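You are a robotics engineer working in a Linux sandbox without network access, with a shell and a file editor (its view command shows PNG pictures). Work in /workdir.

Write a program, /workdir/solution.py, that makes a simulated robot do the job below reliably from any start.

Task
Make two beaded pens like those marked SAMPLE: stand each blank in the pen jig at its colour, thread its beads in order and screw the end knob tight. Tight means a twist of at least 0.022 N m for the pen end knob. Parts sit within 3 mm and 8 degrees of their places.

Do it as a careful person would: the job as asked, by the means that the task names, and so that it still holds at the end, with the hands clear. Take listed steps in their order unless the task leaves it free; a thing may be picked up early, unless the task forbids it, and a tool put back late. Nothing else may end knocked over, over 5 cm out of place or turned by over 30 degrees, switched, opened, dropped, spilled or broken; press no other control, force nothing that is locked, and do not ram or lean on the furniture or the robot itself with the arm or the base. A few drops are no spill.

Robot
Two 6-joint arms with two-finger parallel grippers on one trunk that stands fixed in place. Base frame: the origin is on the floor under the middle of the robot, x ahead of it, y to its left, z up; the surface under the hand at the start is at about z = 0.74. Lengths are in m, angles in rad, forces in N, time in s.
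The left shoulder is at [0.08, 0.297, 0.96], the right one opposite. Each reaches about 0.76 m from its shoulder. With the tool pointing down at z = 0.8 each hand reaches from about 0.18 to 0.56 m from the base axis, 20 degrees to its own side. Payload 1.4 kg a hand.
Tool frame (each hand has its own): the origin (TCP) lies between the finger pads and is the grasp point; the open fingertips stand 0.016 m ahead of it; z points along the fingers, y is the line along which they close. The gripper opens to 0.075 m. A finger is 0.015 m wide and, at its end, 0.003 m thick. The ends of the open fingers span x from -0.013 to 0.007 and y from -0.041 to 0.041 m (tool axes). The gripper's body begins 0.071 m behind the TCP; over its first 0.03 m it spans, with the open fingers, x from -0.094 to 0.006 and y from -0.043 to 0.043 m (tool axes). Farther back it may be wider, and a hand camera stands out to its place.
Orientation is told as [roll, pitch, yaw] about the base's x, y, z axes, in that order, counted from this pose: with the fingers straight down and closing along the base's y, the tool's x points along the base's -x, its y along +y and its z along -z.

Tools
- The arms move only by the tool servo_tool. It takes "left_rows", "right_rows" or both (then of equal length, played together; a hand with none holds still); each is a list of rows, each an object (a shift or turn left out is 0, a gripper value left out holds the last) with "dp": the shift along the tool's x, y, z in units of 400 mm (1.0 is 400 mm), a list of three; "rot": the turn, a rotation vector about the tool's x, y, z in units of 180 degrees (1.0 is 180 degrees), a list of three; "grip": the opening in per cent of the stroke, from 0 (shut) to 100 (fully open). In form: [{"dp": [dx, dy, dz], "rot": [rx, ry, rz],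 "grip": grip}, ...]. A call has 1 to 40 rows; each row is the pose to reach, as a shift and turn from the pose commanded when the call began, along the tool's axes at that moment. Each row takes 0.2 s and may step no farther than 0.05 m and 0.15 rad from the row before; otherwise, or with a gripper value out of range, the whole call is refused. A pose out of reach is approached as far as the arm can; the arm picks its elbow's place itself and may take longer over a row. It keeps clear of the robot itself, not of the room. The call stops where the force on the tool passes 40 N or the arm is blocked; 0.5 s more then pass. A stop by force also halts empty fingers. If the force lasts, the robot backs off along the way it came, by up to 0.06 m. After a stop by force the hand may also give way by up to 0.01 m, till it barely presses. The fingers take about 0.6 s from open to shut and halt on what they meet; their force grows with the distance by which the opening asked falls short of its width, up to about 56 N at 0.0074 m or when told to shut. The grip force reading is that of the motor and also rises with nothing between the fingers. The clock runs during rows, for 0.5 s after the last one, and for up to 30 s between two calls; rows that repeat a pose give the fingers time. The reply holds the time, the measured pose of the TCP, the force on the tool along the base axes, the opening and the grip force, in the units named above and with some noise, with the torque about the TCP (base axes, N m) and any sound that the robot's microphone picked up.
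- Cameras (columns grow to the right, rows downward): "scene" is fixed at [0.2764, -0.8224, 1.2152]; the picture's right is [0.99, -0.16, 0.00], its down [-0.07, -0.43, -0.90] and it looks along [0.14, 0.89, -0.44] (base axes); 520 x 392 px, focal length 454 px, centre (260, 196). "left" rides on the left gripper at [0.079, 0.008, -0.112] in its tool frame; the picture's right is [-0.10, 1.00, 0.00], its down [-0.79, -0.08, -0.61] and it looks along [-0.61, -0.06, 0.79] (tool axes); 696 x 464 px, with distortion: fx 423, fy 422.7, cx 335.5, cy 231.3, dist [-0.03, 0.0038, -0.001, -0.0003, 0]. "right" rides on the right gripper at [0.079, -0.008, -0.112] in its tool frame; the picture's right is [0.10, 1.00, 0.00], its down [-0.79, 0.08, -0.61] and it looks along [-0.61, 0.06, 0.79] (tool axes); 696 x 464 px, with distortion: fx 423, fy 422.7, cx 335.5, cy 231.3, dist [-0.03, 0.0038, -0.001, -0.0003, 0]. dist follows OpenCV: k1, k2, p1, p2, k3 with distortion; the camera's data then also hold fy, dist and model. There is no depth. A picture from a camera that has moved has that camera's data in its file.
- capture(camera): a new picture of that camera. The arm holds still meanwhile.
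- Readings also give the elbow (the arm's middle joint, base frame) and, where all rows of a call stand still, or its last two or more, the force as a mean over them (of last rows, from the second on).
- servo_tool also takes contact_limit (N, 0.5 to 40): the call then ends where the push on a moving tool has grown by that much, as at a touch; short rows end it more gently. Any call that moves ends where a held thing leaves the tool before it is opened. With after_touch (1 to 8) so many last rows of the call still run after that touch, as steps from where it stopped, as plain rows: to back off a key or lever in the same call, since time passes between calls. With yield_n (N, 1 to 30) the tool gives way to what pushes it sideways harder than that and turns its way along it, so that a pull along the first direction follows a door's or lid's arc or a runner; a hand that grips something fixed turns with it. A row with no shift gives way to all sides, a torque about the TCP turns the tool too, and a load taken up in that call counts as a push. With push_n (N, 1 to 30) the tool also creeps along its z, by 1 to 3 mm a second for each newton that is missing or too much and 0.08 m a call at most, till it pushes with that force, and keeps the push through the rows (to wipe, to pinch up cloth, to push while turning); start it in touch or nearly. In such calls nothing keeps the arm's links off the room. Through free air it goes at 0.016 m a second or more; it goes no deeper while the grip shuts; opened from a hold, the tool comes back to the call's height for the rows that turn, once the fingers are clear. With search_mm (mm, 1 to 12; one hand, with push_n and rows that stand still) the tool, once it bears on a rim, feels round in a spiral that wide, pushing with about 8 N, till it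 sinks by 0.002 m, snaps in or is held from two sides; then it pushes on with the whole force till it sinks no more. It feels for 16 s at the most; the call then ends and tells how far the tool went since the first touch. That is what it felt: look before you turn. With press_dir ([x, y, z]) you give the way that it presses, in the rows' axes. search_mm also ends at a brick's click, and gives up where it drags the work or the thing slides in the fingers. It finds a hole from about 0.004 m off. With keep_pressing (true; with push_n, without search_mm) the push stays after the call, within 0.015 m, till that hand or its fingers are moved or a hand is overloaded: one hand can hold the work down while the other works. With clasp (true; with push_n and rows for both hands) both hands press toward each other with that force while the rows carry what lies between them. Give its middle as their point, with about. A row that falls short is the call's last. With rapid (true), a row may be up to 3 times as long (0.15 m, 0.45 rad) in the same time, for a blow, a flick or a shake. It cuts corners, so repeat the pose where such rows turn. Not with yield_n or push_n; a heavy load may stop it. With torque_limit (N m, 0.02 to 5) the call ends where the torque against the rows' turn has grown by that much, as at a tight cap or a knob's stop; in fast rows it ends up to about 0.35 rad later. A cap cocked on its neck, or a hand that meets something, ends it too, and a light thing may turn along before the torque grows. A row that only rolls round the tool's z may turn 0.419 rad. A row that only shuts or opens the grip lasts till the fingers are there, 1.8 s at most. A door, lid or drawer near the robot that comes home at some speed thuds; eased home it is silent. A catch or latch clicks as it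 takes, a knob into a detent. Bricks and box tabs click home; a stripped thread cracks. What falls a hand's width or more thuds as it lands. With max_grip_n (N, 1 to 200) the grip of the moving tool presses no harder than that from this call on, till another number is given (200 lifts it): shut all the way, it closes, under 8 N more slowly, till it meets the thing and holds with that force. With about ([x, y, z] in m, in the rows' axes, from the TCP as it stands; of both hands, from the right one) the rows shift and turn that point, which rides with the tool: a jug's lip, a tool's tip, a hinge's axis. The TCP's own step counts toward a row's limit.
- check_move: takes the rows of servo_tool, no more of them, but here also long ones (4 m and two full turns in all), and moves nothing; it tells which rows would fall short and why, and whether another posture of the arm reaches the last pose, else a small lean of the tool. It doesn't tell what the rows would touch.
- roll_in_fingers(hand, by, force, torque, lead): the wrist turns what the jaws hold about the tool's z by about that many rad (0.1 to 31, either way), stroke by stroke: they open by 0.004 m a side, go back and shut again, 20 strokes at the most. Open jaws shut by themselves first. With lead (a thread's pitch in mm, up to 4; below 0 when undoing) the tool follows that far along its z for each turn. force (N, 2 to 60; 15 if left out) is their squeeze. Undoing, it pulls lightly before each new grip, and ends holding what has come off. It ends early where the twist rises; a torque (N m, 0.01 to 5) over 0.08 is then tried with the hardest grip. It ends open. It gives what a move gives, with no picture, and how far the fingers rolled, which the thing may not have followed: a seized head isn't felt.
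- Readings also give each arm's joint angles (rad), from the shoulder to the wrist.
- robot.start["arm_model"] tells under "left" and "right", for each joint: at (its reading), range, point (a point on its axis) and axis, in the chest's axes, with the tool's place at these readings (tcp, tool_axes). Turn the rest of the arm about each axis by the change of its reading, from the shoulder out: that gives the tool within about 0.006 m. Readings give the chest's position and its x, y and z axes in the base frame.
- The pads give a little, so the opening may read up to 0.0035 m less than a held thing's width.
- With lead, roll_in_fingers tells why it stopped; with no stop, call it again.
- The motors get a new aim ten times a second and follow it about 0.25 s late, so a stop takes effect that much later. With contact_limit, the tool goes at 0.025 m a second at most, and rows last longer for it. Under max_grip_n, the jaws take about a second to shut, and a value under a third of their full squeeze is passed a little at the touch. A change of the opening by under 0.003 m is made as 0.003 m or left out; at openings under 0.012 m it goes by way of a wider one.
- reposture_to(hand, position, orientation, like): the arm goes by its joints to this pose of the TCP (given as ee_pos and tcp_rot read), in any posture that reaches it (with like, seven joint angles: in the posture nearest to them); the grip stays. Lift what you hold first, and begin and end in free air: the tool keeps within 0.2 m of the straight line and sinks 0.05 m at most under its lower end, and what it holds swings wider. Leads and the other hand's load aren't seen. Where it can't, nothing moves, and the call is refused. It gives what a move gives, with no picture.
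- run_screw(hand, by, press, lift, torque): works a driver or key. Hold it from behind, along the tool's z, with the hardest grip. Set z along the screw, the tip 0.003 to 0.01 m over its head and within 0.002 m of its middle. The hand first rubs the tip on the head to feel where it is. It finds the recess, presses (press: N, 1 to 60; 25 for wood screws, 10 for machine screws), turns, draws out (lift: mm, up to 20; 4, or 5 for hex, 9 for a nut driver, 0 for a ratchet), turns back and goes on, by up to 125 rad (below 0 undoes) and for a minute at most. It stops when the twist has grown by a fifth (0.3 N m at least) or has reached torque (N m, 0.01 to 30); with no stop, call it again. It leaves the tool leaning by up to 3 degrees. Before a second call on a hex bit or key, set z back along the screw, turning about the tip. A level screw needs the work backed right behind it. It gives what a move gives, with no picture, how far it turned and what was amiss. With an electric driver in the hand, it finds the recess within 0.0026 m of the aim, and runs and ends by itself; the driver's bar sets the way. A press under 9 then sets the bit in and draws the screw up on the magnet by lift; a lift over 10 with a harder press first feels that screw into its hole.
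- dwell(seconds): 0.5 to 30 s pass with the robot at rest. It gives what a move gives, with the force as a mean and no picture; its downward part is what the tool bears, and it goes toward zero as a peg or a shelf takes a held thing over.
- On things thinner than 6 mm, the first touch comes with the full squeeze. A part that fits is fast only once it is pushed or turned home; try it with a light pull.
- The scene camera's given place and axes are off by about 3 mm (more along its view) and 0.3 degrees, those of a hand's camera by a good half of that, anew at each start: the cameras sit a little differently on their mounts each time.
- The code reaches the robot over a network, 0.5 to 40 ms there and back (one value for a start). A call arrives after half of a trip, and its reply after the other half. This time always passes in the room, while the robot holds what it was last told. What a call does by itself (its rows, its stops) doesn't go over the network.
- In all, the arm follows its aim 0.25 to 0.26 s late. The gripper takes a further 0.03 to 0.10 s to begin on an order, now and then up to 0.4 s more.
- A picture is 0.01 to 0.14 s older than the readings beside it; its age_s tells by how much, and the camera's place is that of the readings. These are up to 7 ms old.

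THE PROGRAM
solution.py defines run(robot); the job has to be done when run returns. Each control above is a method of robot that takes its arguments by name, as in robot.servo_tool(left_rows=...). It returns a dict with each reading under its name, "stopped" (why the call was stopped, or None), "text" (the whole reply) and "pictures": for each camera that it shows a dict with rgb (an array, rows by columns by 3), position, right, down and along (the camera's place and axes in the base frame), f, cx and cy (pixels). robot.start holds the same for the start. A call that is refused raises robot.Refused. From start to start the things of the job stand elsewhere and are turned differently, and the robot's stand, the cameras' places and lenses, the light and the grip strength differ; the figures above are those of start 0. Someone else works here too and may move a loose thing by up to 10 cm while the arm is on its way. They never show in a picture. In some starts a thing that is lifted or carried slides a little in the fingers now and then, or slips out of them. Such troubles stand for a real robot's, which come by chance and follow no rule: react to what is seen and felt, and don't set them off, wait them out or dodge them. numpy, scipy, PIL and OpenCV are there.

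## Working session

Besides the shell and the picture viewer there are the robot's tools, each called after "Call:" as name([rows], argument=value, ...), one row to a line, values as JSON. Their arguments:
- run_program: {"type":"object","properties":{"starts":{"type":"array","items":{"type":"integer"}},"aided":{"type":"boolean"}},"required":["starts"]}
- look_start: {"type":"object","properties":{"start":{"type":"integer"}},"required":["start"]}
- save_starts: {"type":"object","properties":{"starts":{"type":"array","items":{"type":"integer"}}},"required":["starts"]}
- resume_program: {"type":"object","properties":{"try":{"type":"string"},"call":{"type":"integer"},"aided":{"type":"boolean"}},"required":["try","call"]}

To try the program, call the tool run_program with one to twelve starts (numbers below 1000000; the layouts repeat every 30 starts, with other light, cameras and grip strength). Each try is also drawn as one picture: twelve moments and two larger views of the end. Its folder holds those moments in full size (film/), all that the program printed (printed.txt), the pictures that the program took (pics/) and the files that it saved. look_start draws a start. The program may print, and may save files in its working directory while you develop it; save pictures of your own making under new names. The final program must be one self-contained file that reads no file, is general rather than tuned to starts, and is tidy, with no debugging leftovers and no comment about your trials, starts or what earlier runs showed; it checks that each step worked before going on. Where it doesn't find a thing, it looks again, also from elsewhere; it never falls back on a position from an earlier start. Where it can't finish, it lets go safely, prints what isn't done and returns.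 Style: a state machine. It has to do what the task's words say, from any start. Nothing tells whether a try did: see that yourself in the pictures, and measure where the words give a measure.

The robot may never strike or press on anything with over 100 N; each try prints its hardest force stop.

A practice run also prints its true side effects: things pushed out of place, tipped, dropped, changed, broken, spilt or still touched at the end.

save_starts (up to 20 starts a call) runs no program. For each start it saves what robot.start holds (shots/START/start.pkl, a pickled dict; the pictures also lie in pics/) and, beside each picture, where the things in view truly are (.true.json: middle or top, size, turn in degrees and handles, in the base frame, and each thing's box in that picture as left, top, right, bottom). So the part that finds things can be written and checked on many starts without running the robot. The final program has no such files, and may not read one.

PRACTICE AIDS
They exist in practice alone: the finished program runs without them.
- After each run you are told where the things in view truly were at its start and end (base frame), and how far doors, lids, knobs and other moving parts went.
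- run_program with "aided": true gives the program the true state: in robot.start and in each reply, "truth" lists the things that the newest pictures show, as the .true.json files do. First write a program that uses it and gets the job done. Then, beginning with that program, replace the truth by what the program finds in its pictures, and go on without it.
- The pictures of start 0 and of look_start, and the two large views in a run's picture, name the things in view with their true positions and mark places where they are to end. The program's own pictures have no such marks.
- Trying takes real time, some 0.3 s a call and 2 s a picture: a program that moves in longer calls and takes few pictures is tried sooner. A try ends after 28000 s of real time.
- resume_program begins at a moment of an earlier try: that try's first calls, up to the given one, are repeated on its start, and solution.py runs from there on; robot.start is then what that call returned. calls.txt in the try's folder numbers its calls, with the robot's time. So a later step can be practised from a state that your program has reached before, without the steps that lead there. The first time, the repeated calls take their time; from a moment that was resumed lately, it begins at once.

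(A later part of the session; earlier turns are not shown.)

```bash
cd /workdir && cat src/30_rig* && cat dev/ed.py dev/trace_dev.py
```

```text
# ---------------------------------------------------------------- pictures and motion

class View:
    """A picture, the pose of its camera and where the hands were."""

    def __init__(self, picture, name, hands):
        self.name = name
        self.rgb = np.asarray(picture['rgb'])
        self.focal = np.array([picture['f'], picture.get('fy', picture['f'])])
        self.centre = np.array([picture['cx'], picture['cy']])
        self.dist = np.array(picture.get('dist', np.zeros(5)), float)
        axes = Rotation.from_matrix(np.array([picture[k] for k in ('right', 'down', 'along')]).T).as_matrix()
        self.camera = Pose(np.array(picture['position'], float), axes)
        self.arms = {h.name: (h.read.copy(), h.lag, h.gap) for h in hands}
        self.tools = {}
        self.place(hands)

    def place(self, hands):
        """Work out the true poses of the tools and of the camera from the calibration."""
        for hand in hands:
            q, lag, gap = self.arms[hand.name]
            self.tools[hand.name] = (hand.pose_at(q, lag), gap)
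            if hand.name == self.name:
                self.camera = self.tools[hand.name][0] @ hand.mount
                self.gain = hand.gain

    def shift(self, shift):
        tool, gap = self.tools[self.name]
        self.camera, self.tools[self.name] = self.camera.shifted(shift), (tool.shifted(shift), gap)

    def balanced(self):
        """The picture with the colour cast taken out, so that the table is a grey of 100."""
        return np.minimum(self.rgb * self.gain.astype(np.float32), np.float32(255 * self.gain.min()))

    def project(self, points):
        local = self.camera.local(points)
        xy = np.clip(local[..., :2] / np.maximum(local[..., 2:], 5 * MM), -2, 2)
        x, y = xy[..., 0], xy[..., 1]
        k1, k2, p1, p2, _ = self.dist
        r2 = x * x + y * y
        radial = 1 + k1 * r2 + k2 * r2 * r2
        bent = np.stack([x * radial + 2 * p1 * x * y + p2 * (r2 + 2 * x * x),
                         y * radial + p1 * (r2 + 2 * y * y) + 2 * p2 * x * y], -1)
        return bent * self.focal + self.centre

    def sight(self, pixels):
        """Unit directions of pixels in the camera's axes."""
        pixels = np.asarray(pixels, float)
        xy = cv2.undistortPoints(((pixels - self.centre) / self.focal).reshape(-1, 1, 2), np.eye(3), self.dist)
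        xy = xy.reshape(pixels.shape)
        return unit(np.concatenate([xy, np.ones_like(xy[..., :1])], -1))

    def rays(self, pixels):
        return self.sight(pixels) @ self.camera.R.T

    def at_height(self, pixels, z):
        rays = self.rays(pixels)
        return self.camera.p + rays * ((z - self.camera.p[2]) / np.minimum(rays[..., 2:], -1e-3))

    def scale(self, point):
        """Pixels per metre at a point."""
        return self.focal[0] / max(self.camera.local(point)[2], 0.01)

    def inside(self, pixels, border=0):
        size = np.array(self.rgb.shape[1::-1])
        return ((pixels >= border) & (pixels <= size - 1 - border)).all(-1)

    def mask(self, solids, grow=0):
        """The pixels that these convex solids, each given by its corners, cover."""
        mask = np.zeros(self.rgb.shape[:2], np.uint8)
        for corners in solids:
            if (self.camera.local(corners)[:, 2] > 0.01).all():
                hull = cv2.convexHull(self.project(corners).astype(np.float32))
                cv2.fillConvexPoly(mask, np.int32(np.round(hull * 16)), 1, shift=4)
        if grow:
            mask = cv2.dilate(mask, cv2.getStructuringElement(cv2.MORPH_ELLIPSE, (2 * grow + 1,) * 2))
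        return mask > 0

    def cover(self, grow=0, but=()):
        """The pixels that the grippers hide, but for some fingers, each given as its hand's name and its side."""
        solids = []
        for name, (tool, gap) in self.tools.items():
            own = [finger_corners(gap, sign, i, i + 2) for sign in (-1, 1) if (name, sign) not in but
                   for i in range(len(FINGER_SECTIONS) - 1)]
            own.append(np.array(list(itertools.product((-0.094, 0.009), (-0.05, 0.05), (-0.06, -0.09)))))
            if name != self.name:
                own.append(np.array(list(itertools.product((-0.075, -0.013), (-0.03, 0.03), (-0.09, -0.24)))))
            solids += [tool.apply(corners) for corners in own]
        return self.mask(solids, grow)

    def table_colour(self):
        """The usual colour of the table in this picture; None where it shows too little of it."""
        pixels = np.moveaxis(np.mgrid[4:self.rgb.shape[1]:8, 4:self.rgb.shape[0]:8], 0, -1).reshape(-1, 2)
        x, y, _ = self.at_height(pixels, TABLE).T
        pixels = pixels[(x > 0.24) & (x < 0.74) & (abs(y) < 0.55) & ~self.cover(6)[pixels[:, 1], pixels[:, 0]]]
        return np.median(self.rgb[pixels[:, 1], pixels[:, 0]], 0) + 0.5 if len(pixels) > 100 else None


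class Rig:
    """Sends joint paths to the robot as tool rows and keeps track of its readings."""

    def __init__(self, robot):
        self.robot = robot
        chest = np.array([0.0, 0.0, round(robot.start['chest position'][2], 2)])
        self.hands = [Hand('left', chest), Hand('right', chest)]
        self.left, self.right = self.hands
        self.note(robot.start)
        for hand in self.hands:
            hand.told = hand.read.copy()

    def other(self, hand):
        return self.right if hand is self.left else self.left

    def note(self, reply):
        self.reply = reply
        for hand in self.hands:
            R = Rotation.from_euler('xyz', reply[f'{hand.name}_tcp_rot']).as_matrix() @ FINGERS_DOWN
            pose = Pose(np.array(reply[f'{hand.name}_ee_pos'], float), R)
            q = np.array(reply[f'{hand.name}_joint angles'], float)[[0, 1, 3, 4, 5, 6]]
            tool, points, axes = hand.chain(q)
            jacobian = np.vstack([np.cross(axes, tool.p - points).T / 0.15, axes.T / 0.7, np.eye(6)])
            q += np.linalg.lstsq(jacobian, np.r_[(pose.p - tool.p) / 0.15, rot_log(R @ tool.R.T) / 0.7, np.zeros(6)],
                                 rcond=None)[0]
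            if hand.read is not None:
                hand.lag = float(np.clip(hand.lag + (q[0] - hand.read[0]) / JOINT_PLAY[0], -1, 1))
            hand.read = q
            hand.gap = reply[f'{hand.name}_finger_gap']

    def look(self, name):
        return View(self.robot.capture(camera=name)['pictures'][name], name, self.hands)

    @staticmethod
    def rows(hand, path, gap=None):
        origin = hand.chain(hand.told)[0].inverse()
        steps = [origin @ hand.chain(q)[0] for q in path]
        grip = {} if gap is None else {'grip': float(np.clip(100 * gap / FULL_GAP, 0, 100))}
        return {f'{hand.name}_rows': [{'dp': (s.p / 0.4).tolist(), 'rot': (rot_log(s.R) / math.pi).tolist(), **grip} for s in steps]}

    @staticmethod
    def short_rows(hand, reply):
        """The rows, counted from 1, of which a reply says that a hand falls short."""
        found = re.search(hand.name + r' hand (?:would fall short|out of reach)[^:]*: row ([\d, ]+)', reply['text'])
        return [int(row) for row in re.findall(r'\d+', found[1])] if found else []

    def playable(self, hand, path):
        """How many of these waypoints the robot's own guard lets a hand reach."""
        return min(self.short_rows(hand, self.robot.check_move(**self.rows(hand, path))), default=len(path) + 1) - 1

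    def allows(self, hand, path):
        path = path[::-math.ceil(len(path) / 40)][::-1]
        return self.playable(hand, path) == len(path)

    def send(self, paths, gaps=None, **options):
        """Play joint paths of equal length, one row a waypoint. Returns why the robot stopped, if it did."""
        for first in range(0, max(map(len, paths.values())), 40):
            pieces = {hand: path[first:first + 40] for hand, path in paths.items()}
            rows = collections.ChainMap(*(self.rows(hand, piece, (gaps or {}).get(hand)) for hand, piece in pieces.items()))
            self.note(self.robot.servo_tool(**rows, **options))
            short = [hand for hand in pieces if self.short_rows(hand, self.reply)]
            why = self.reply['stopped'] or short and 'it fell short'
            for hand, piece in pieces.items():
                hand.adrift |= bool(why)
                if hand in short or why and 'measured' in why:
                    hand.told = hand.read.copy()
                else:
                    hand.told = self.progress(hand, [hand.told] + piece) if why else piece[-1].copy()
            if why:
                return why
        return None

    def anchor(self, hand):
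        """Command the pose at which a hand in free air is meant to be, so that later rows count from a known pose."""
        if hand.adrift:
            pose = hand.chain(hand.told)[0]
            angles = Rotation.from_matrix(pose.R @ FINGERS_DOWN).as_euler('xyz')
            with contextlib.suppress(self.robot.Refused):
                self.note(self.robot.reposture_to(hand=hand.name, position=pose.p.tolist(), orientation=angles.tolist(),
                                                  like=list(self.reply[f'{hand.name}_joint angles'])))
                hand.adrift = False

    @staticmethod
    def progress(hand, path):
        """The point of a joint path at which a stopped hand stands."""
        fine = np.concatenate([np.linspace(a, b, 25) for a, b in zip(path, path[1:])])
        here = hand.chain(hand.read)[0].p
        return min(fine, key=lambda q: norm(hand.chain(q)[0].p - here) + 0.01 * norm(q - hand.read))

    @staticmethod
    def sweep(hand, start, end, step=0.035):
        """Waypoints on the straight joint path, each within a row's reach of the one before."""
        count = 1
        while True:
            path = list(np.linspace(start, end, count + 1))
            tools = [hand.chain(q)[0] for q in path]
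            excess = max(max(norm(b.p - a.p) / step, norm(rot_log(a.R.T @ b.R)) / 0.135)
                         for a, b in zip(tools, tools[1:]))
            if excess <= 1:
                return path[1:]
            count = max(count + 1, int(count * excess))

    def move_together(self, targets, gaps=None):
        paths = {hand: self.sweep(hand, hand.told, q) for hand, q in targets.items()}
        length = max(map(len, paths.values()))
        return self.send({hand: list(np.linspace(hand.told, q, length + 1)[1:]) for hand, q in targets.items()}, gaps)

    def route(self, hand, goal, space, gap, berth, detours):
        """Corners of a joint path to goal that keeps clear of the solids and a berth from the other arm; None if there is none.

        With detours, so many random poses near both ends are tried as well, and the way may be narrower."""
        other = self.other(hand)
        theirs = other.spheres(other.told, other.gap, loaded=True)

        def room(q):
            spheres = hand.spheres(q, gap, loaded=True)
            return min(space.clearance(spheres), separation(spheres, theirs) - berth)

        ends = [(hand.pose_at(q), room(q)) for q in (hand.told, goal)]
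        margin = 0.012 if detours else 0.02

        def free(a, b):
            for q in self.sweep(hand, a, b, 0.008):
                tcp = hand.pose_at(q).p
                if room(q) < min(margin, *(left - MM + 10 * margin * norm(tcp - end.p) for end, left in ends)):
                    return False
            return True

        corners = [hand.told, goal, hand.rest, hand.solve(Pose(np.array([0.4, 0.25 * hand.side, 1.05]), attitude(0, 0.8)))]
        poses = [end.shifted(rise * UP - back * unit(level(end.p - hand.base)))
                 for (end, _), rise, back in itertools.product(ends, (0, 0.05, 0.12, 0.23), (0, 0.06, 0.14)) if rise + back]
        poses += [Pose(end.p + 0.06 * noise[:3] + 0.03 * UP, end.R @ rot_exp(0.15 * noise[3:]))
                  for end, _ in ends for noise in np.random.default_rng(0).normal(size=(detours, 6))]
        corners += [q for q in map(hand.joints_for, poses) if q is not None and room(q) > 0.008]
        places = np.array([np.r_[hand.pose_at(q).p, 0.1 * q] for q in corners])
        cost = cdist(places, places) + 0.05
        checked = set()
        while True:
            before = shortest_path(cost, indices=0, return_predecessors=True)[1]
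            if before[1] < 0:
                return None
            way = [1]
            while way[0]:
                way.insert(0, before[way[0]])
            legs = [leg for leg in zip(way, way[1:]) if leg not in checked]
            blocked = next((leg for leg in legs if not free(corners[leg[0]], corners[leg[1]]) or checked.add(leg)), None)
            if blocked is None:
                return [corners[k] for k in way[1:]]
            cost[blocked] = cost[blocked[::-1]] = np.inf

    def travel(self, hand, goal, space, gap=None, detours=60):
        """Take a hand to goal on a free way that the robot's guard allows. False if there is none."""
        for count, berth in itertools.product(sorted({0, detours}), (0.008, 0.04)):
            corners = self.route(hand, goal, space, max(hand.gap, gap or 0), berth, count) or []
            path = [q for start, end in zip([hand.told] + corners, corners) for q in self.sweep(hand, start, end) + [end]]
            if path and self.allows(hand, path):
                stopped = self.send({hand: path}, {hand: gap})
                if stopped:
                    raise Setback(f'the {hand.name} hand was stopped: {stopped}')
                return True
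        return False

    def line(self, hand, start, end, step):
        """Joint waypoints that take the tool straight from one pose to another."""
        count = max(1, math.ceil(max(norm(end.p - start.p) / step, norm(rot_log(start.R.T @ end.R)) / 0.1)))
        return [hand.reach(start.toward(end, t)) for t in np.linspace(0, 1, count + 1)[1:]]

    def glide(self, hand, *poses, step=0.01, **options):
        path = []
        for start, end in zip((hand.aim,) + poses, poses):
            path += self.line(hand, start, end, step)
        return self.send({hand: path}, **options)

    def settle(self, hand, goal, tolerance, hop=0.016, tries=8):
        """Come down on goal again and again, aiming off by what friction took, till the tool stands there.

        Returns the goal, raised if the tool bears on something before it gets there."""
        target, above = hand.reach(goal), hand.reach(goal.shifted(hop * UP))
        bias, highs = np.zeros(6), []
        for attempt in range(tries):
            path = self.sweep(hand, hand.told, above + bias) + list(np.linspace(above, target, 3) + bias)
            if self.send({hand: path}):
                raise Setback(f'the {hand.name} hand was stopped')
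            miss = hand.pose.apply(GRIP) - goal.apply(GRIP)
            if norm(miss * [1, 1, 0.35]) < tolerance * (1 + 0.15 * attempt):
                break
            highs = highs[-2:] + [miss[2]]
            if attempt >= 2 and min(highs) > 0.003 and np.ptp(highs) < 0.0012:
                return self.settle(hand, goal.shifted((miss[2] + 0.5 * MM) * UP), tolerance, hop, tries - 1)
            bias -= (0.8 if attempt < 2 else 0.5) * (hand.read - target)
        return goal

    def grip(self, hand, gap, **options):
        self.send({hand: [hand.told]}, {hand: gap}, **options)

    def viewpoints(self, hand, target, space, merit, ranges, slopes, other_at=()):
        """Joint angles from which the hand's camera sees target, the best by merit(sight line, range) first, if it has any.

        They leave room for the other hand at all the poses other_at, and look past it at the first of these."""
        other = self.other(hand)
        theirs = [other.spheres(q, other.gap) for q in map(other.reach, other_at)] or [other.spheres(other.told, other.gap)]
        apart = space.distances(np.r_[target, 0.004][None])[0] > 0
        options = []
        for bearing, slope, reach in itertools.product(np.arange(0, 360, 12) * DEG, slopes, ranges):
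            sight = attitude(bearing, math.pi / 2 - slope)
            worth = merit(sight[:, 2], reach)
            if worth is None:
                continue
            for dip, lean in itertools.product((0.15, -0.08, -0.3), (0, -0.45, 0.45)):
                R = sight @ rot_z(lean) @ rot_y(dip - math.asin(hand.mount.R[0, 2]))
                pose = Pose(target - reach * sight[:, 2] - R @ hand.mount.p, R)
                q = hand.solve(pose)
                if q is not None and hand.freedom(q) > 0.12:
                    cost = 0.1 * (abs(lean) + abs(dip)) + 0.03 * norm(q - hand.told) + 4 * hand.strain(q)
                    options.append((worth - cost, pose, sight[:, 2], reach))
        options.sort(key=lambda option: -option[0])
        for first in range(0, len(options), 150):
            posts = []
            for worth, pose, sight, reach in options[first:first + 150]:
                q = hand.joints_for(pose)
                beam = np.array([(*(target - d * sight), 0.004 + 0.03 * d) for d in np.arange(0.01, reach, 0.006)])
                if q is not None and (space.distances(beam)[:, apart] > 0).all() and separation(beam[4:], theirs[0]) > 0:
                    spheres = hand.spheres(q, FULL_GAP)
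                    berth = min(separation(spheres, each) for each in theirs)
                    if berth > 0.025 and space.clearance(spheres) > 0.015:
                        posts.append((worth + 15 * min(berth, 0.055), q))
            yield from (q for _, q in sorted(posts, key=lambda post: -post[0]))

def sub(f,a,b,n=1):
    import glob
    f=glob.glob(f'/workdir/src/{f}*')[0] if f[0].isdigit() else f
    s=open(f).read();assert s.count(a)==n,(f,a,s.count(a));open(f,'w').write(s.replace(a,b))
"""dev only: logging, recording and checkpoints around pens.py"""
import weakref,sys,pickle,io,os,time,traceback,functools,importlib.util,shutil
sys.path.insert(0,'/workdir/dev')
import pens as P
from pens import *
np.set_printoptions(precision=1,suppress=True,linewidth=220)
SING={'k:'+k.name:k for k in BEADS+[KNOB,HOLDER,BOARD]+list(BLANKS.values())+list(RINGS.values())};SING['ball']=BALL
BYID={id(v):k for k,v in SING.items()}
RGB={}
class Pk(pickle.Pickler):
    def persistent_id(s,o):
        if id(o) in BYID: return BYID[id(o)]
        if id(o) in RGB: return ('rgb',RGB[id(o)][0])
        if isinstance(o,Proxy): return 'robot'
@functools.lru_cache(400)
def rgb_of(path): return np.ascontiguousarray(cv2.imread(path)[...,::-1])
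class Un(pickle.Unpickler):
    robot=None
    def persistent_load(s,k):
        if k=='robot': return s.robot
        if isinstance(k,tuple):
            a=rgb_of(k[1]);RGB[id(a)]=(k[1],a);return a
        return SING[k]
def dumps(o): b=io.BytesIO();Pk(b).dump(o);return b.getvalue()
def loads(b,robot=None): u=Un(io.BytesIO(b));u.robot=robot;return u.load()
def events(d):
    f=open(d+'/events.pkl','rb')
    while True:
        try: yield pickle.load(f)
        except EOFError: return
class Proxy:
    def __init__(s,r): s.r=r;s.calls=0;s.start=r.start;s.Refused=r.Refused;s.truth=[];s.time=0
    def __getattr__(s,n):
        def f(**k):
            s.calls+=1;r=getattr(s.r,n)(**k);s.time=r.get('time',s.time)
            if n=='capture': s.truth=r.get('truth') or []
            if r.get('stopped'): print('   STOP',s.calls,r['stopped'][:110])
            for l in r.get('text','').split('\n'):
                if 'sound' in l or 'heard' in l: print('   SOUND',s.calls,l)
                elif l.strip() and not l.startswith(('left_','right_','time','chest')) and n!='capture' and 'allow a turn' not in l and 'every row' not in l and 'stops so far' not in l and 'commanded pose is now' not in l: print('   TEXT',s.calls,l[:400])
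            s.keys=list(r)
            return r
        return f
def near(views,kind,p):
    key='knob' if kind is KNOB else kind.name.split()[0]+' pen' if 'blank' in kind.name else kind.name
    c=[t for v in views for t in getattr(v,'truth',[]) if key in t['name']]
    if not c: return '-'
    t=min(c[::-1],key=lambda t:norm(np.array(t['centre'])-p));c=np.array(t['centre'])-.033*UP*('blank' in kind.name)
    return f"e{(p-c)*1e3} T{t['tilt']}"
def tilt(R): return angle_between(R[:,2],UP)/DEG
def main(robot,resume=None,until=None,start=None,quick=False):
    rb=Proxy(robot);os.makedirs('v',exist_ok=True);os.makedirs('ck',exist_ok=True);ev=open('events.pkl','wb');shutil.copy('/workdir/dev/pens.py','pens_used.py')
    out=sys.stdout;sys.stdout=open('log.txt','w',buffering=1)
    look=Rig.look
    def mylook(self,name):
        v=look(self,name);v.truth=rb.truth;v.call=rb.calls;p=os.path.abspath(f'v/{rb.calls}.jpg')
        cv2.imwrite(p,v.rgb[...,::-1],[cv2.IMWRITE_JPEG_QUALITY,97,cv2.IMWRITE_JPEG_SAMPLING_FACTOR,cv2.IMWRITE_JPEG_SAMPLING_FACTOR_444]);RGB[id(v.rgb)]=(p,None);weakref.finalize(v.rgb,RGB.pop,id(v.rgb),None);return v
    Rig.look=mylook
    mv=open('moves.txt','w');send=Rig.send
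    def mysend(s,paths,gaps=None,**o):
        cut=quick and 'torque_limit' in o
        if cut: paths={h:p[:max(1,int(len(p)*.6))] for h,p in paths.items()}
        r=send(s,paths,gaps,**o) or cut and 'torque' or None
        for h in paths: print(rb.calls,h.name[0],len(paths[h]),'t%.1f'%rb.time,'grip',h.pose.apply(GRIP)*1e3,'lag',(h.pose.apply(GRIP)-h.aim.apply(GRIP))*1e3,'dq',np.round((h.read-h.told)/DEG,2).tolist(),'gap%.1f'%(h.gap*1e3),'F',s.reply[h.name+'_contact_force'],o or '',file=mv,flush=True)
        return r
    Rig.send=mysend
    def rec(owner,name,show):
        f=getattr(owner,name)
        def g(*a,**k):
            b=dumps((a,k));r=None
            try: r=f(*a,**k);return r
            finally:
                pickle.dump((rb.calls,job.state.value,name,b,dumps(r)),ev);ev.flush()
                try: t=show(r,*a,**k) if r is not None else 'None'
                except Exception as e: t=repr(e)
                if t: print(f'   {rb.calls} {name}',t)
        setattr(owner,name,g)
    rec(P,'register',lambda r,v,h,o:f'{r}')
    rec(P,'follow_held',lambda r,p,h,vs,*a:f'n{len(vs)} q{r.quality:.2f} seen{r.seen:.2f} loc{p.pose.p*1e3} tilt{tilt(r.pose.R):.1f} {near(vs,p.kind,r.pose.p)}')
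    rec(P,'follow_loose',lambda r,p,vs,*a:f'd{(r.p-p.pose.p)*1e3} {near(vs,p.kind,r.p)}')
    rec(P,'find_marks',lambda r,m,p,vs,*a,**k:f'{m[0].name} q{r.quality:.2f} seen{r.seen:.2f} d{(r.pose.p-p)*1e3} at{r.pose.p*1e3}'+(f' foot{(job.foot-r.pose.p)*1e3}' if job.held else ''))
    rec(P,'find_tip',lambda r,m,p,vs,*a:f'q{r[1]:.2f} d{(r[0]-p)*1e3} at{r[0]*1e3} foot{(job.foot-r[0])*1e3}')
    rec(Scene,'shows_part',lambda r,s,n,i,vs:f'{n} {i} {r}')
    rec(Scene,'read_sample',lambda r,s,n,vs:' '.join(k.name for k in r))
    rec(Scene,'find_loose',None)
    loc=Scene.locate
    rec(Scene,'locate_blank',lambda r,s,g,vs:f'q{r.quality:.2f} {near(vs,r.kind,r.pose.p)}')
    def myloc(s,k,p,vs):
        if len(vs)>5: return loc(s,k,p,vs)
        b=dumps(((s,k,p,vs),{}));r=loc(s,k,p,vs);pickle.dump((rb.calls,job.state.value,'locate',b,dumps(r)),ev)
        print(f'   {rb.calls} locate',k.name,r and f'q{r.quality:.2f} at{r.pose.p*1e3} tilt{tilt(r.pose.R):.0f} {near(vs,k,r.pose.p)}');return r
    Scene.locate=myloc
    gr=Planner.grasp
    def mygr(s,p,n,direct_only=False):
        g=gr(s,p,n,direct_only)
        if not direct_only:
            def yp(R): return f'{heading(ahead(R))/DEG:.0f}/{math.atan2(R[:,2]@ahead(R),-R[2,2])/DEG:.0f}'
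            print('   grasp',g and f'{g.hand.name} {yp(g.pose.R)} g{(g.gap-g.width)*1e3:.0f} z{g.pose.apply(GRIP)[2]*1e3:.0f}>'+('RELAY' if g.delivery is None else yp(g.delivery)))
        return g
    Planner.grasp=mygr
    st=Rig.settle
    def myst(s,h,g,*a,**k):
        c=rb.calls;r=st(s,h,g,*a,**k);print(f'   {rb.calls} settle n{rb.calls-c} miss{(h.pose.p-g.p)*1e3}'+' RAISED'*(r is not g));return r
    Rig.settle=myst
    gp=Rig.grip
    def mygp(s,h,gap,**k):
        gp(s,h,gap,**k)
        if gap==0 and (job.state.value!='tighten' or k.get('max_grip_n')==22): print(f'   {rb.calls} grip {h.gap*1e3:.1f} F{s.reply[h.name+"_grip_force"]} z{h.pose.apply(GRIP)[2]*1e3:.1f}')
    Rig.grip=mygp
    if resume:
        job,rb.calls=loads(open(resume,'rb').read(),rb);job.rig.note(robot.start)
    if resume:
        for k,v in dict(errands=[],retried=False).items(): job.__dict__.setdefault(k,v)
        for h in job.rig.hands: h.__dict__.setdefault('adrift',False)
    else: job=Job(rb)
    if start: start(job)
    t0=time.time();log=[]
    while job.state is not State.DONE:
        open(f'ck/{rb.calls}_{job.state.value}.pkl','wb').write(dumps((job,rb.calls)))
        if until and until(job): break
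        if job.state is not State.CHOOSE: print(f'== {rb.calls} {job.state.value} {job.step} t{rb.time:.0f} real{time.time()-t0:.0f}',flush=True)
        s=job.state;n=sum(job.setbacks.values());c=rb.calls
        try: job.advance()
        except Exception: traceback.print_exc(file=sys.stdout);break
        if sum(job.setbacks.values())>n: log.append(f'{c}:{s.value}{job.step}')
    job.report()
    sys.stdout=out
    print(*[l[:150] for l in open('log.txt').read().split('\n') if l and l[0] not in ' =' and not l.startswith(('The ','Not done'))][:8],sep='\n')
    print('SUM calls',rb.calls,'t',int(rb.time),'real',int(time.time()-t0),'pens',{k:len(v) for k,v in job.scene.pens.items()},'tight',job.tight,'setbacks',log)
```

```bash
cd /workdir && cat src/20_arm* src/00_head*
```

```text
# ---------------------------------------------------------------- arm model

JOINT_LOW = np.array([-2.583, -1.536, 0.26, -1.536, 0.035, -2.059])
JOINT_HIGH = np.array([3.019, 2.059, 3.054, 1.536, 3.107, 2.059])
UPPER_ARM = 0.264
FOREARM = np.array([-0.06, 0.0, 0.245])
WRIST_LINK = 0.074
WRIST_TO_TCP = np.array([0.044, 0.0, 0.1663])
JOINT_SAG = np.array([0.0, 0.04, 0.04, 0.45, 0.55, 0.0]) * DEG      # per N m of gravity load
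JOINT_PLAY = np.array([0.11, 0.0, 0.0, 0.09, 0.09, 0.0]) * DEG
CAMERA_TURN = {'left': [-0.49604, -0.54753, 1.60175], 'right': [-0.53352, -0.48400, 1.41570]}
FULL_GAP = 0.075
FINGER_TIP = 0.0153
GRIP = np.array([0.001, 0.0, 0.0095])       # where a held part sits between the pads
# Sections through a finger in tool axes: z, x of the back edge, x of the front edge, thickness.
FINGER_SECTIONS = np.array([[FINGER_TIP, -0.0058, 0.006, 0.0028], [-0.011, -0.0262, 0.006, 0.0073],
                            [-0.035, -0.050, 0.007, 0.022], [-0.052, -0.094, 0.007, 0.035],
                            [-0.062, -0.094, 0.007, 0.035]])


def finger_corners(gap, sign, first=0, last=None):
    return np.array([[x, sign * (gap / 2 + y), z] for z, back, front, thick in FINGER_SECTIONS[first:last]
                     for x in (back, front) for y in (0, thick)])


def finger_spheres():
    """Spheres (x, y from the pad, z, radius) that fill one finger."""
    spheres = []
    for z in (0.0141, 0.0115, 0.0085, 0.005, 0.001, -0.0035, -0.009, -0.015, -0.022, -0.031, -0.042, -0.054):
        back, front, thick = (np.interp(-z, -FINGER_SECTIONS[:, 0], FINGER_SECTIONS[:, i]) for i in (1, 2, 3))
        radius = min(thick / 2, 0.009)
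        count = math.ceil((front - back - 2 * radius) / (1.8 * radius)) + 1
        for x in np.linspace(back + radius, front - radius, count):
            spheres += [(x, y, z, radius) for y in {radius, thick - radius}]
    return np.array(spheres)


FINGER_SPHERES = finger_spheres()
BODY_SPHERES = np.array([(x, y, -0.075, 0.016) for x in (-0.08, -0.055, -0.03, -0.005) for y in (-0.035, 0, 0.035)]
                        + [(-0.044, 0, z, 0.032) for z in (-0.11, -0.14, -0.17)]
                        + [(x, 0, -0.12, 0.01) for x in (0.0, 0.02, 0.04, 0.06)])


class Hand:
    """One arm: its kinematics, its calibration and what it was last told and last read."""

    def __init__(self, name, chest):
        self.name = name
        self.side = 1 if name == 'left' else -1
        self.base = np.array([0.06, 0.3 * self.side, 0.0]) + chest
        self.tool_at_zero = np.array([[1.0, 0, 0], [0, 0, -self.side], [0, self.side, 0]])
        self.mount = Pose(np.array([0.079, 0.0078 * self.side, -0.1124]), rot_exp(CAMERA_TURN[name]))
        self.offsets = np.zeros(6)      # true minus read zero of each joint
        self.shift = np.zeros(3)        # true minus read place of the whole arm
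        self.gain = np.ones(3)          # takes the colour cast out of its camera's pictures
        self.lag = 0.0          # the side of its play on which the first joint rests
        self.told = None        # commanded joint angles
        self.adrift = False     # a stop has left the commanded angles in doubt
        self.read = None        # joint angles that the motors report
        self.gap = FULL_GAP
        self.rest = self.solve(Pose(np.array([0.29, 0.33 * self.side, 1.0]), attitude(0, 0.3)))
        self.load = np.zeros((0, 4))    # spheres, in tool axes, around what the fingers hold

    def chain(self, q):
        """The tool pose, and a point on and the direction of each joint's axis."""
        plane = rot_z(-self.side * q[0])
        link = plane @ rot_y(q[1] + q[2] + q[3])
        shoulder = self.base + 0.02 * plane[:, 0]
        elbow = shoulder + plane @ rot_y(q[1])[:, 2] * UPPER_ARM
        knuckle = elbow + plane @ rot_y(q[1] + q[2]) @ FOREARM
        wrist = knuckle + link[:, 2] * WRIST_LINK
        flange = link @ rot_x(-self.side * q[4])
        R = flange @ rot_y(q[5]) @ self.tool_at_zero
        points = np.array([self.base, shoulder, elbow, knuckle, wrist, wrist])
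        axes = np.array([-self.side * UP, *[plane[:, 1]] * 3, -self.side * link[:, 0], flange[:, 1]])
        return Pose(wrist + R @ WRIST_TO_TCP, R), points, axes

    def solve(self, pose):
        """Joint angles of the ideal arm for a tool pose; None out of reach."""
        wrist = pose.p - pose.R @ WRIST_TO_TCP - self.base
        azimuth = heading(wrist)
        R = rot_z(-azimuth) @ pose.R
        yaw = math.acos(min(1.0, max(-1.0, -self.side * R[1, 2])))
        pitch = (math.atan2(R[0, 2], R[2, 2]) + 1) % (2 * math.pi) - 1
        out = math.hypot(wrist[0], wrist[1]) - 0.02 - WRIST_LINK * math.sin(pitch)
        high = wrist[2] - WRIST_LINK * math.cos(pitch)
        forearm = math.hypot(FOREARM[0], FOREARM[2])
        cosine = (out ** 2 + high ** 2 - UPPER_ARM ** 2 - forearm ** 2) / (2 * UPPER_ARM * forearm)
        if abs(cosine) > 1:
            return None
        bend = math.acos(cosine)
        shoulder = math.atan2(out, high) - math.atan2(forearm * math.sin(bend), UPPER_ARM + forearm * cosine)
        elbow = bend - math.atan2(FOREARM[0], FOREARM[2])
        rest = (rot_y(pitch) @ rot_x(-self.side * yaw)).T @ R @ self.tool_at_zero.T
        return np.array([-self.side * azimuth, shoulder, elbow, pitch - shoulder - elbow, yaw,
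                         math.atan2(rest[0, 2], rest[0, 0])])

    def error(self, q):
        """True minus read joint angles: the zero offsets and the give under gravity."""
        tool, points, axes = self.chain(q)
        masses = np.array([1.3, 1.0, 0.45, 1.1])
        centres = np.array([points[1:3].mean(0), points[2:4].mean(0), points[3:5].mean(0),
                            points[4] + 0.058 * tool.R[:, 2]])
        load = np.zeros(6)
        for j in range(1, 5):
            lever = masses[j - 1:] @ (centres[j - 1:] - points[j])
            load[j] = 9.81 * (axes[j, 1] * lever[0] - axes[j, 0] * lever[1])
        return self.offsets + JOINT_SAG * load + JOINT_PLAY * np.tanh(load / 0.05)

    def true_joints(self, q, lag=0.0):
        true = q + self.error(q)
        true[0] -= lag * JOINT_PLAY[0]
        return true

    def pose_at(self, q, lag=0.0):
        return self.chain(self.true_joints(q, lag))[0].shifted(self.shift)

    @property
    def pose(self):
        return self.pose_at(self.read, self.lag)

    @property
    def aim(self):
        return self.pose_at(self.told)

    def joints_for(self, pose, margin=0.03):
        """The joint angles to command so that the tool truly gets there; None out of reach."""
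        q = self.solve(pose.shifted(-self.shift))
        if q is None:
            return None
        q = q - self.error(q)
        return q if self.freedom(q) > margin else None

    def reach(self, pose):
        """Like joints_for, but at the end of a joint's range the tool may lean a little about its grip."""
        q = self.joints_for(pose, 0.015)
        if q is not None:
            return q

        def miss(q):
            tool = self.pose_at(q)
            return np.r_[(tool.apply(GRIP) - pose.apply(GRIP)) / (0.3 * MM), rot_log(tool.R.T @ pose.R) / (8 * DEG)]

        bounds = JOINT_LOW + 0.015, JOINT_HIGH - 0.015
        guess = self.solve(pose)
        fit = least_squares(miss, np.clip(self.told if guess is None else guess, *bounds), bounds=bounds, max_nfev=60)
        if norm(fit.fun) > 1:
            raise Setback(f'out of reach for the {self.name} hand')
        return fit.x

    @staticmethod
    def freedom(q):
        return min((q - JOINT_LOW).min(), (JOINT_HIGH - q).min())

    @staticmethod
    def strain(q):
        """How far the elbow is stretched beyond the range in which the calibration holds."""
        return max(0.0, 50 * DEG - q[2])

    def tool_spheres(self, gap):
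        fingers = [(FINGER_SPHERES + [0, gap / 2, 0, 0]) * [1, sign, 1, 1] for sign in (-1, 1)]
        camera = np.r_[self.mount.apply([0, 0, -0.012]), 0.018]
        return np.vstack([*fingers, BODY_SPHERES, camera])

    def spheres(self, q, gap, loaded=False):
        """Spheres (x, y, z, radius) around fingers, gripper, camera and arm at commanded angles q."""
        tool, points, axes = self.chain(self.true_joints(q))
        local = np.vstack([self.tool_spheres(gap), self.load[:loaded * len(self.load)]])
        motor = -self.side * axes[4]
        links = [(*(points[4] + d * motor), 0.037) for d in (0.045, 0.07)]
        for a, b, count, radius in ((4, 3, 3, 0.04), (3, 2, 8, 0.045), (2, 1, 6, 0.05)):
            links += [(*point, radius) for point in np.linspace(points[a], points[b], count)[1:]]
        return np.vstack([np.c_[tool.apply(local[:, :3]), local[:, 3]], links]) + np.r_[self.shift, 0]


@dataclass
class Solid:
    """An upright box, grown sideways by a radius; with no length and width it is a cylinder."""
    x: float
    y: float
    low: float
    high: float
    radius: float = 0.0
    length: float = 0.0
    width: float = 0.0
    yaw: float = 0.0

    @classmethod
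    def around(cls, points):
        (x, y), (length, width), degrees = cv2.minAreaRect(np.float32(points[:, :2]))
        return cls(x, y, points[:, 2].min(), points[:, 2].max(), 0.0, length, width, degrees * DEG)

    @property
    def frame(self):
        return Pose(np.array([self.x, self.y, (self.low + self.high) / 2]), rot_z(self.yaw))

    @property
    def halves(self):
        return np.array([self.length / 2 + self.radius, self.width / 2 + self.radius, (self.high - self.low) / 2])

    @property
    def corners(self):
        return self.frame.apply(np.array(list(itertools.product((-1, 1), repeat=3))) * self.halves)

    def may_hide(self, point, eye):
        """False where the point and the eye lie outside the same face."""
        a, b = self.frame.local([point, eye])
        return not ((np.minimum(abs(a), abs(b)) > self.halves) & (a * b > 0)).any()


class Space:
    """The table and the solids on it."""

    def __init__(self, solids=()):
        rows = [(s.x, s.y, s.low, s.high, s.radius, s.length / 2, s.width / 2, s.yaw) for s in solids]
        self.solids = np.array(rows).reshape(-1, 8)

    def distances(self, spheres):
        """How far each sphere is from each solid."""
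        x, y, low, high, radius, length, width, yaw = self.solids.T
        dx, dy, z = spheres[:, :1] - x, spheres[:, 1:2] - y, spheres[:, 2:3]
        along, across = abs(dx * np.cos(yaw) + dy * np.sin(yaw)) - length, abs(dy * np.cos(yaw) - dx * np.sin(yaw)) - width
        side = np.hypot(np.maximum(along, 0), np.maximum(across, 0)) + np.minimum(np.maximum(along, across), 0) - radius
        over = np.maximum(z - high, low - z)
        return np.hypot(np.maximum(side, 0), np.maximum(over, 0)) + np.minimum(np.maximum(side, over), 0) - spheres[:, 3:]

    def clearance(self, spheres, table=True):
        floor = (spheres[:, 2] - spheres[:, 3]).min() - TABLE if table else 1.0
        return min(floor, self.distances(spheres).min(initial=1.0))


def separation(a, b):
    """The smallest gap between two sets of spheres."""
    return (cdist(a[:, :3], b[:, :3]) - a[:, 3:] - b[:, 3]).min()

"""Make two beaded pens: stand the blanks in the jig, thread the beads, screw the knobs on.

The arms calibrate themselves from their own pictures, find every part by fitting
its shape to what the cameras show, and line parts up with the rod while one hand
holds the part and the other hand's camera watches from the side.
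"""
import collections
import contextlib
import copy
import dataclasses
import enum
import itertools
import math
import re
from dataclasses import dataclass

import cv2
import numpy as np
from scipy import ndimage
from scipy.optimize import least_squares
from scipy.sparse.csgraph import shortest_path
from scipy.spatial.distance import cdist
from scipy.spatial.transform import Rotation

MM = 1e-3
DEG = math.pi / 180
UP = np.array([0.0, 0.0, 1.0])
TABLE = 0.74


class Setback(Exception):
    """A step did not work out and has to be tried again or given up."""
```

```bash
cd /workdir && cat src/70_plan* && grep -n "def shows_part" -A28 src/60_scene*
```

```text
# ---------------------------------------------------------------- planning

PITCHES = np.arange(20, 101, 5) * DEG       # at which the fingers can bring a part to the jig
BLANK_HOLDS = (0.023, 0.062, 0.09)          # on the barrel, and on the rod if that is out of reach
YAW_STEP = 7 * DEG
BACK_OFF = 0.04


def holding(point, R):
    return Pose(point - R @ GRIP, R)


def ahead(R):
    """The level direction in which a tool with these axes faces."""
    return unit(np.cross(R[:, 1], UP))


def headings(hand, pitch, points, space, gap, theirs):
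    """The headings from which a hand can bring its grip to these points and back off from the last, each with its merit."""
    radial = heading(points[0] - hand.base)
    found = {}
    for turn in np.arange(-15, 16) * YAW_STEP:
        R = attitude(radial + turn, pitch)
        joints = [hand.joints_for(holding(point, R), 0.1) for point in points]
        if all(q is not None for q in joints):
            spheres = hand.spheres(joints[-1], gap)
            room = min(space.clearance(np.vstack([spheres, spheres - np.r_[BACK_OFF * ahead(R), 0]])),
                       separation(spheres, theirs) - 0.006)
            if room > 0.005:
                found[radial + turn] = (25 * min(room, 0.02) + 2 * min(0.4, *map(hand.freedom, joints))
                                        - 2 * hand.strain(joints[-1]) - 0.3 * abs(turn))
    return found


def headings_from(hand, pose, centre, space, theirs):
    """The steps of a clockwise turn of the tool about an upright axis, as far as it is free, to a sixth of a turn."""
    turns = []
    for turn in -np.arange(1, 9) * YAW_STEP:
        q = hand.joints_for(pose.turned(rot_z(turn), centre), 0.07)
        if q is None or min(space.clearance(hand.spheres(q, 0.03)), separation(hand.spheres(q, 0.03), theirs)) < 0.003:
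            break
        turns.append(turn)
    if not turns:
        raise Setback(f'the {hand.name} hand has no room to turn')
    return turns


def longest_stroke(yaws):
    """The first and the last heading of the longest clockwise run, of at most a third of a turn."""
    runs = [(first, last) for i, last in enumerate(yaws) for steps, first in enumerate(yaws[i:i + 18])
            if first - last < (steps + 0.5) * YAW_STEP]
    return max(runs, key=lambda run: run[0] - run[1] - 0.01 * abs(sum(run) / 2 - np.mean(yaws)), default=(0, 0))


@dataclass
class Grasp:
    hand: Hand
    pose: Pose                  # of the tool, measured from the part's origin along the base axes
    width: float
    end: int                    # the end of the part that goes first
    delivery: np.ndarray        # the tool's axes at the jig; None where the part has to be set down first
    gap: float = FULL_GAP
    slack: float = 0.0          # the room around the open fingers


class Planner:
    """Chooses hands and poses that reach and keep clear of everything."""

    def __init__(self, rig, scene):
        self.rig, self.scene = rig, scene

    def resting(self, hand):
        other = self.rig.other(hand)
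        return other.spheres(other.rest, FULL_GAP)

    def delivery(self, hand, pitch, name, kind, hold):
        """The merit of the best way to bring a part to its pen at this pitch, and the tool's axes; None if there is none."""
        low = STANDING + hold if kind.blank else TIP + kind.height / 2 - (0.004 if kind is KNOB else 0.02)
        points = [self.scene.on_axis(name, low + rise) for rise in (0.075 if kind.blank else 0.045, 0)]
        space = self.scene.space(name) if kind.blank else Space(self.scene.tall_solids(name))
        found = headings(hand, pitch, points, space, 0.036, self.resting(hand))
        if not found:
            return None
        if kind is not KNOB:
            yaw = max(found, key=found.get)
            return found[yaw], attitude(yaw, pitch)
        first, last = longest_stroke(list(found))
        return (min(first - last, 1.6) + 0.3 * found[first], attitude(first, pitch)) if first - last > 0.9 else None

    def facing(self, hand, held, name):
        """The tool's axes for bringing a part, as it is held, to its pen; None if it has to be grasped anew."""
        x, y, z = held.axis
        pitch = math.atan2(-x, -z)
        if abs(y) > 0.25 or not PITCHES[0] - 0.1 < pitch < PITCHES[-1] + 0.1:
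            return None
        best = self.delivery(hand, pitch, name, held.kind, held.pose.local(GRIP)[2])

    @staticmethod
    def closing_axes(part):
        """The directions across the bore along which the fingers can close on a part."""
        if part.kind.square:
            axes = [sign * part.pose.R[:, i] for i in (0, 1) for sign in (-1, 1)]
        else:
            flat = unit(np.cross(part.axis, UP + [1e-3, 0, 0]))
            axes = [rot_exp(turn * part.axis) @ flat for turn in np.arange(0, 360, 10) * DEG]
        return [axis for axis in axes if abs(axis[2]) < 0.45]

    def direct_options(self, part, name):
        """Grasps with which the part can go straight to its pen, each with its merit."""
        deliveries = {}
        for y, end, pitch in itertools.product(self.closing_axes(part), part.kind.bores or (-1,), PITCHES):
            up = -end * part.axis
            R = np.array([np.cross(y, up), y, up]).T @ attitude(0, pitch)
            for hand, hold in itertools.product(self.rig.hands, BLANK_HOLDS if part.kind.blank else (0,)):
                option = self.option(hand, part, R, hold, end)
                if option:
                    key = hand, pitch, name, part.kind, hold
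                    if key not in deliveries:
                        deliveries[key] = self.delivery(*key)
                    if deliveries[key]:
                        yield option[0] + deliveries[key][0], dataclasses.replace(option[1], delivery=deliveries[key][1])

    def any_options(self, part):
        """All grasps that may lift the part, each with its merit."""
        axes = self.closing_axes(part)
        if part.kind.points is BALL:
            axes = [rot_z(turn)[:, 1] for turn in np.arange(0, 360, 15) * DEG]
        elif abs(part.axis[2]) < 0.6 and not part.kind.blank:
            axes += [part.axis, -part.axis]
        for y, pitch, hand in itertools.product(axes, np.arange(-30, 61, 5) * DEG, self.rig.hands):
            forward = unit(np.cross(y, UP))
            option = self.option(hand, part, np.array([forward, y, np.cross(forward, y)]).T @ attitude(0, pitch), 0, -1)
            if option:
                yield option

    def option(self, hand, part, R, hold, end):
        """A grasp and its merit, if it is within reach."""
        pose = holding(hold * part.axis, R)
        q = hand.solve(pose.shifted(part.pose.p)) if R[2, 2] < -0.15 else None
        if q is None or hand.freedom(q) < 0.08:
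            return None
        if part.kind.blank and pose.local(BLANK_TIP * part.axis)[2] < -0.05:
            return None
        on_rod = hold > BLANK_COLLAR
        width = 0.003 if on_rod else np.ptp(part.kind.points @ part.pose.R.T @ R[:, 1])
        pitch = math.atan2(R[:, 2] @ ahead(R), -R[2, 2])
        merit = (2 * min(hand.freedom(q), 0.35) - 2 * hand.strain(q) - 2 * abs(R[2, 1]) - 15 * hold
                 - 0.5 * abs(pitch - (1.0 if part.kind.blank and part.upright else 0.45))
                 - 0.15 * abs(wrap(heading(ahead(R)) - heading(part.pose.p - hand.base))))
        return merit, Grasp(hand, pose, width, end, None)

    def fit_in(self, grasp, part, space, slack, stretch):
        """The grasp, raised or drawn back till the open fingers have slack all round; None if they would lose their hold first."""
        hand, R = grasp.hand, grasp.pose.R
        corners = part.kind.points @ part.pose.R.T
        reach = corners @ R[:, 1]
        touch = 0.0 if part.kind.points is BALL else corners[reach > reach.max() - 0.5 * MM, 2].max()
        most = 2 * MM if part.kind.blank and part.upright else touch + stretch
        gap = grasp.width + 2 * slack + (0.016 if part.kind.blank else 0.004)
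        origin = self.scene.seat(part)
        joints = [hand.joints_for(grasp.pose.shifted(origin + rise * UP), 0.06) for rise in (0, lift_of(part))]
        if any(q is None for q in joints):
            return None
        spheres = hand.spheres(joints[0], gap)
        spheres[:, 3] += 4 * MM * (spheres[:, 3] > 0.0095)
        if separation(spheres, self.resting(hand)) < 0.02:
            return None
        spheres = spheres[(space.distances(spheres).min(1) < 0.008) | (spheres[:, 2] - spheres[:, 3] < TABLE + 0.002)]
        shaken = np.vstack([spheres + np.r_[slack * rot_z(turn) @ ahead(R), 0] for turn in np.arange(4) * 90 * DEG])
        for back in (0, 2 * MM, 4 * MM) if grasp.delivery is None else (0,):
            for rise in np.arange(4 * MM if part.kind.square else MM, most + 1e-6, 0.8 * MM):
                shift = rise * UP - back * ahead(R)
                if max((touch * UP - shift) @ R[:, ::2] + [MM, 0]) > stretch:
                    break
                if not len(shaken) or space.clearance(shaken + np.r_[shift, 0]) > 0.4 * MM:
                    return dataclasses.replace(grasp, pose=grasp.pose.shifted(shift), gap=gap, slack=slack)
        return None

    def in_sight(self, grasp, part):
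        eye = (grasp.pose @ grasp.hand.mount).p + 0.02 * UP
        beam = np.c_[part.pose.p + np.linspace(0.2, 0.9, 15)[:, None] * eye, np.full(15, 0.004)]
        return Space(self.scene.tall_solids(part)).clearance(beam, False) > 0

    def grasp(self, part, name, direct_only=False):
        """The best grasp of a part; a roomy one that needs a second grasp is preferred to a very tight direct one."""
        space = self.scene.space(part)
        ranked = {}
        for direct, slack, stretch in ((1, 5, 3), (1, 3, 3), (0, 4, 3), (1, 1.5, 4.5), (0, 1.5, 4.5), (1, 0.3, 6), (0, 0.3, 6)):
            if not direct and (direct_only or part.kind.blank and part.upright):
                continue
            if direct not in ranked:
                options = self.direct_options(part, name) if direct else self.any_options(part)
                ranked[direct] = [grasp for _, grasp in
                                  sorted(options, key=lambda option: -option[0] - 0.8 * self.in_sight(option[1], part))]
            for grasp in ranked[direct]:
                grasp = self.fit_in(grasp, part, space, slack * MM, stretch * MM)
                if grasp:
                    return grasp
        return None

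    def hemmed_in(self, part, name, recipes):
        """Whether the finished pens would leave the fingers too little room for a part, and less than there is now."""
        if min(norm(level(part.pose.p - hole)) for hole in self.scene.holes.values()) > 0.2:
            return False
        finished = copy.copy(self.scene)
        finished.pens = {name: recipe[:-1] for name, recipe in recipes.items()}
        later = Planner(self.rig, finished).grasp(part, name)
        if later and later.slack > 2 * MM:
            return False
        now = self.grasp(part, name)
        return bool(now) and (not later or later.slack < now.slack)

    def set_down(self, hand, held, name):
        """A tool pose that rests the held part on a free spot, if possible so that it can go to its pen from there."""
        space = self.scene.space()
        spots = np.array([(x, y, TABLE + 0.002, 0) for x in np.arange(0.3, 0.46, 0.015) for y in np.arange(-0.2, 0.21, 0.02)])
        worth = np.minimum(space.distances(spots).min(1), 0.06) - 0.15 * norm(spots[:, :2] - [0.35, 0])
        tool = hand.pose
        part = tool @ held.pose
        ups = [UP] + [sign * part.R[:, i] for sign in (-1, 1) for i in ((0, 1, 2) if held.kind.square else (2,))]
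        if held.kind.blank:
            ups = [unit(np.cross(part.R[:, 2], np.cross(part.R[:, 2], tool.R[:, 2])))]
        options = []
        for up in ups:
            for spot, turn in itertools.product(spots[np.argsort(-worth)[:30:6], :2], np.arange(0, 360, 20) * DEG):
                R = rot_z(turn) @ swing(up, UP) @ part.R
                placed = Part(held.kind, Pose(np.r_[spot, TABLE - (held.kind.points @ R[2]).min()], R), quality=2.0)
                pose = placed.pose @ held.pose.inverse()
                joints = [hand.joints_for(pose.shifted(rise * UP), 0.1) for rise in (0.004, 0.06)]
                if all(q is not None for q in joints):
                    spheres = hand.spheres(joints[0], 0.04, loaded=True)
                    room = min(space.clearance(spheres, False), separation(spheres, self.resting(hand)) - 0.02)
                    drop = max(0.0, -Space().clearance(hand.spheres(joints[0], 0.04)))
                    if room > 0.006 and drop < 0.012:
                        merit = (placed.upright - 2 * held.kind.unsteadiness(R[None])[0] + 20 * min(room, 0.03)
                                 + min(hand.freedom(joints[0]), 0.4) - 400 * drop)
                        options.append((merit, pose.shifted(drop * UP), placed))
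        if not options:
            raise Setback(f'no free spot for the {held.kind.name}')
        options.sort(key=lambda option: -option[0])
        good = (option for option in options[:36:3] if self.grasp(option[2], name, direct_only=True))
        return next(good, options[0])[1:]

    def screwing(self, name):
        """The hand that turns the knob, its pitch and stroke, and the pose in which the other holds the barrel."""
        space = Space(self.scene.tall_solids(name))
        knob = [self.scene.on_axis(name, TIP + rise) for rise in (0.035, 0.002)]
        barrel = self.scene.on_axis(name, JIG_TOP + 0.0145)
        options = []
        for worker, pitch in itertools.product(self.rig.hands, np.array([62, 66, 70]) * DEG):
            holder = self.rig.other(worker)
            holds = headings(holder, pitch, [barrel], self.scene.space(name), 0.036, self.resting(holder))
            for yaw in sorted(holds, key=holds.get)[::-1][:8:2]:
                hold = holding(barrel - 0.0035 * ahead(attitude(yaw, pitch)), attitude(yaw, pitch))
                q = holder.joints_for(hold)
                if q is None:
                    continue
                for slope in np.array([25, 35, 45, 60]) * DEG:
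                    yaws = headings(worker, slope, knob, space, 0.03, holder.spheres(q, 0.034))
                    first, last = longest_stroke([own for own in yaws if (own - yaw) * holder.side > 25 * DEG])
                    merit = first - last + 0.5 * holds[yaw] + 5 * pitch - 0.4 * abs(slope - 0.6)
                    options.append((merit, worker, slope, first, last, hold))
        options = [option for option in options if option[3] - option[4] > 0.5]
        if not options:
            raise Setback(f'no room to screw the {name} pen tight')
        return max(options, key=lambda option: option[0])[1:]


def lift_of(part):
    """How far a part is raised to get it clear of its place."""
    return 0.075 if part.kind.blank else 0.05
359:    def shows_part(self, name, index, views):
360-        """Whether the pictures show a pen's part, or at -1 its barrel, where it belongs; None if they do not show that place."""
361-        if index < 0:
362-            kind, point = stub(BLANKS[name]), self.on_axis(name, STANDING)
363-        else:
364-            kind = self.pens[name][index]
365-            point = self.on_axis(name, self.stack_top(name, index) + kind.height / 2)
366-        patches = patches_of(kind, point, views, self.tall_solids(name))
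367-        if not patches:
368-            return None
369-        turns = (0, 0, 1.0 * kind.square)
370-        return bool(forgiving(patches, track(patches, Pose(point, np.eye(3)), 0.006, turns, 0.1)).quality > kind.least)
371-
```

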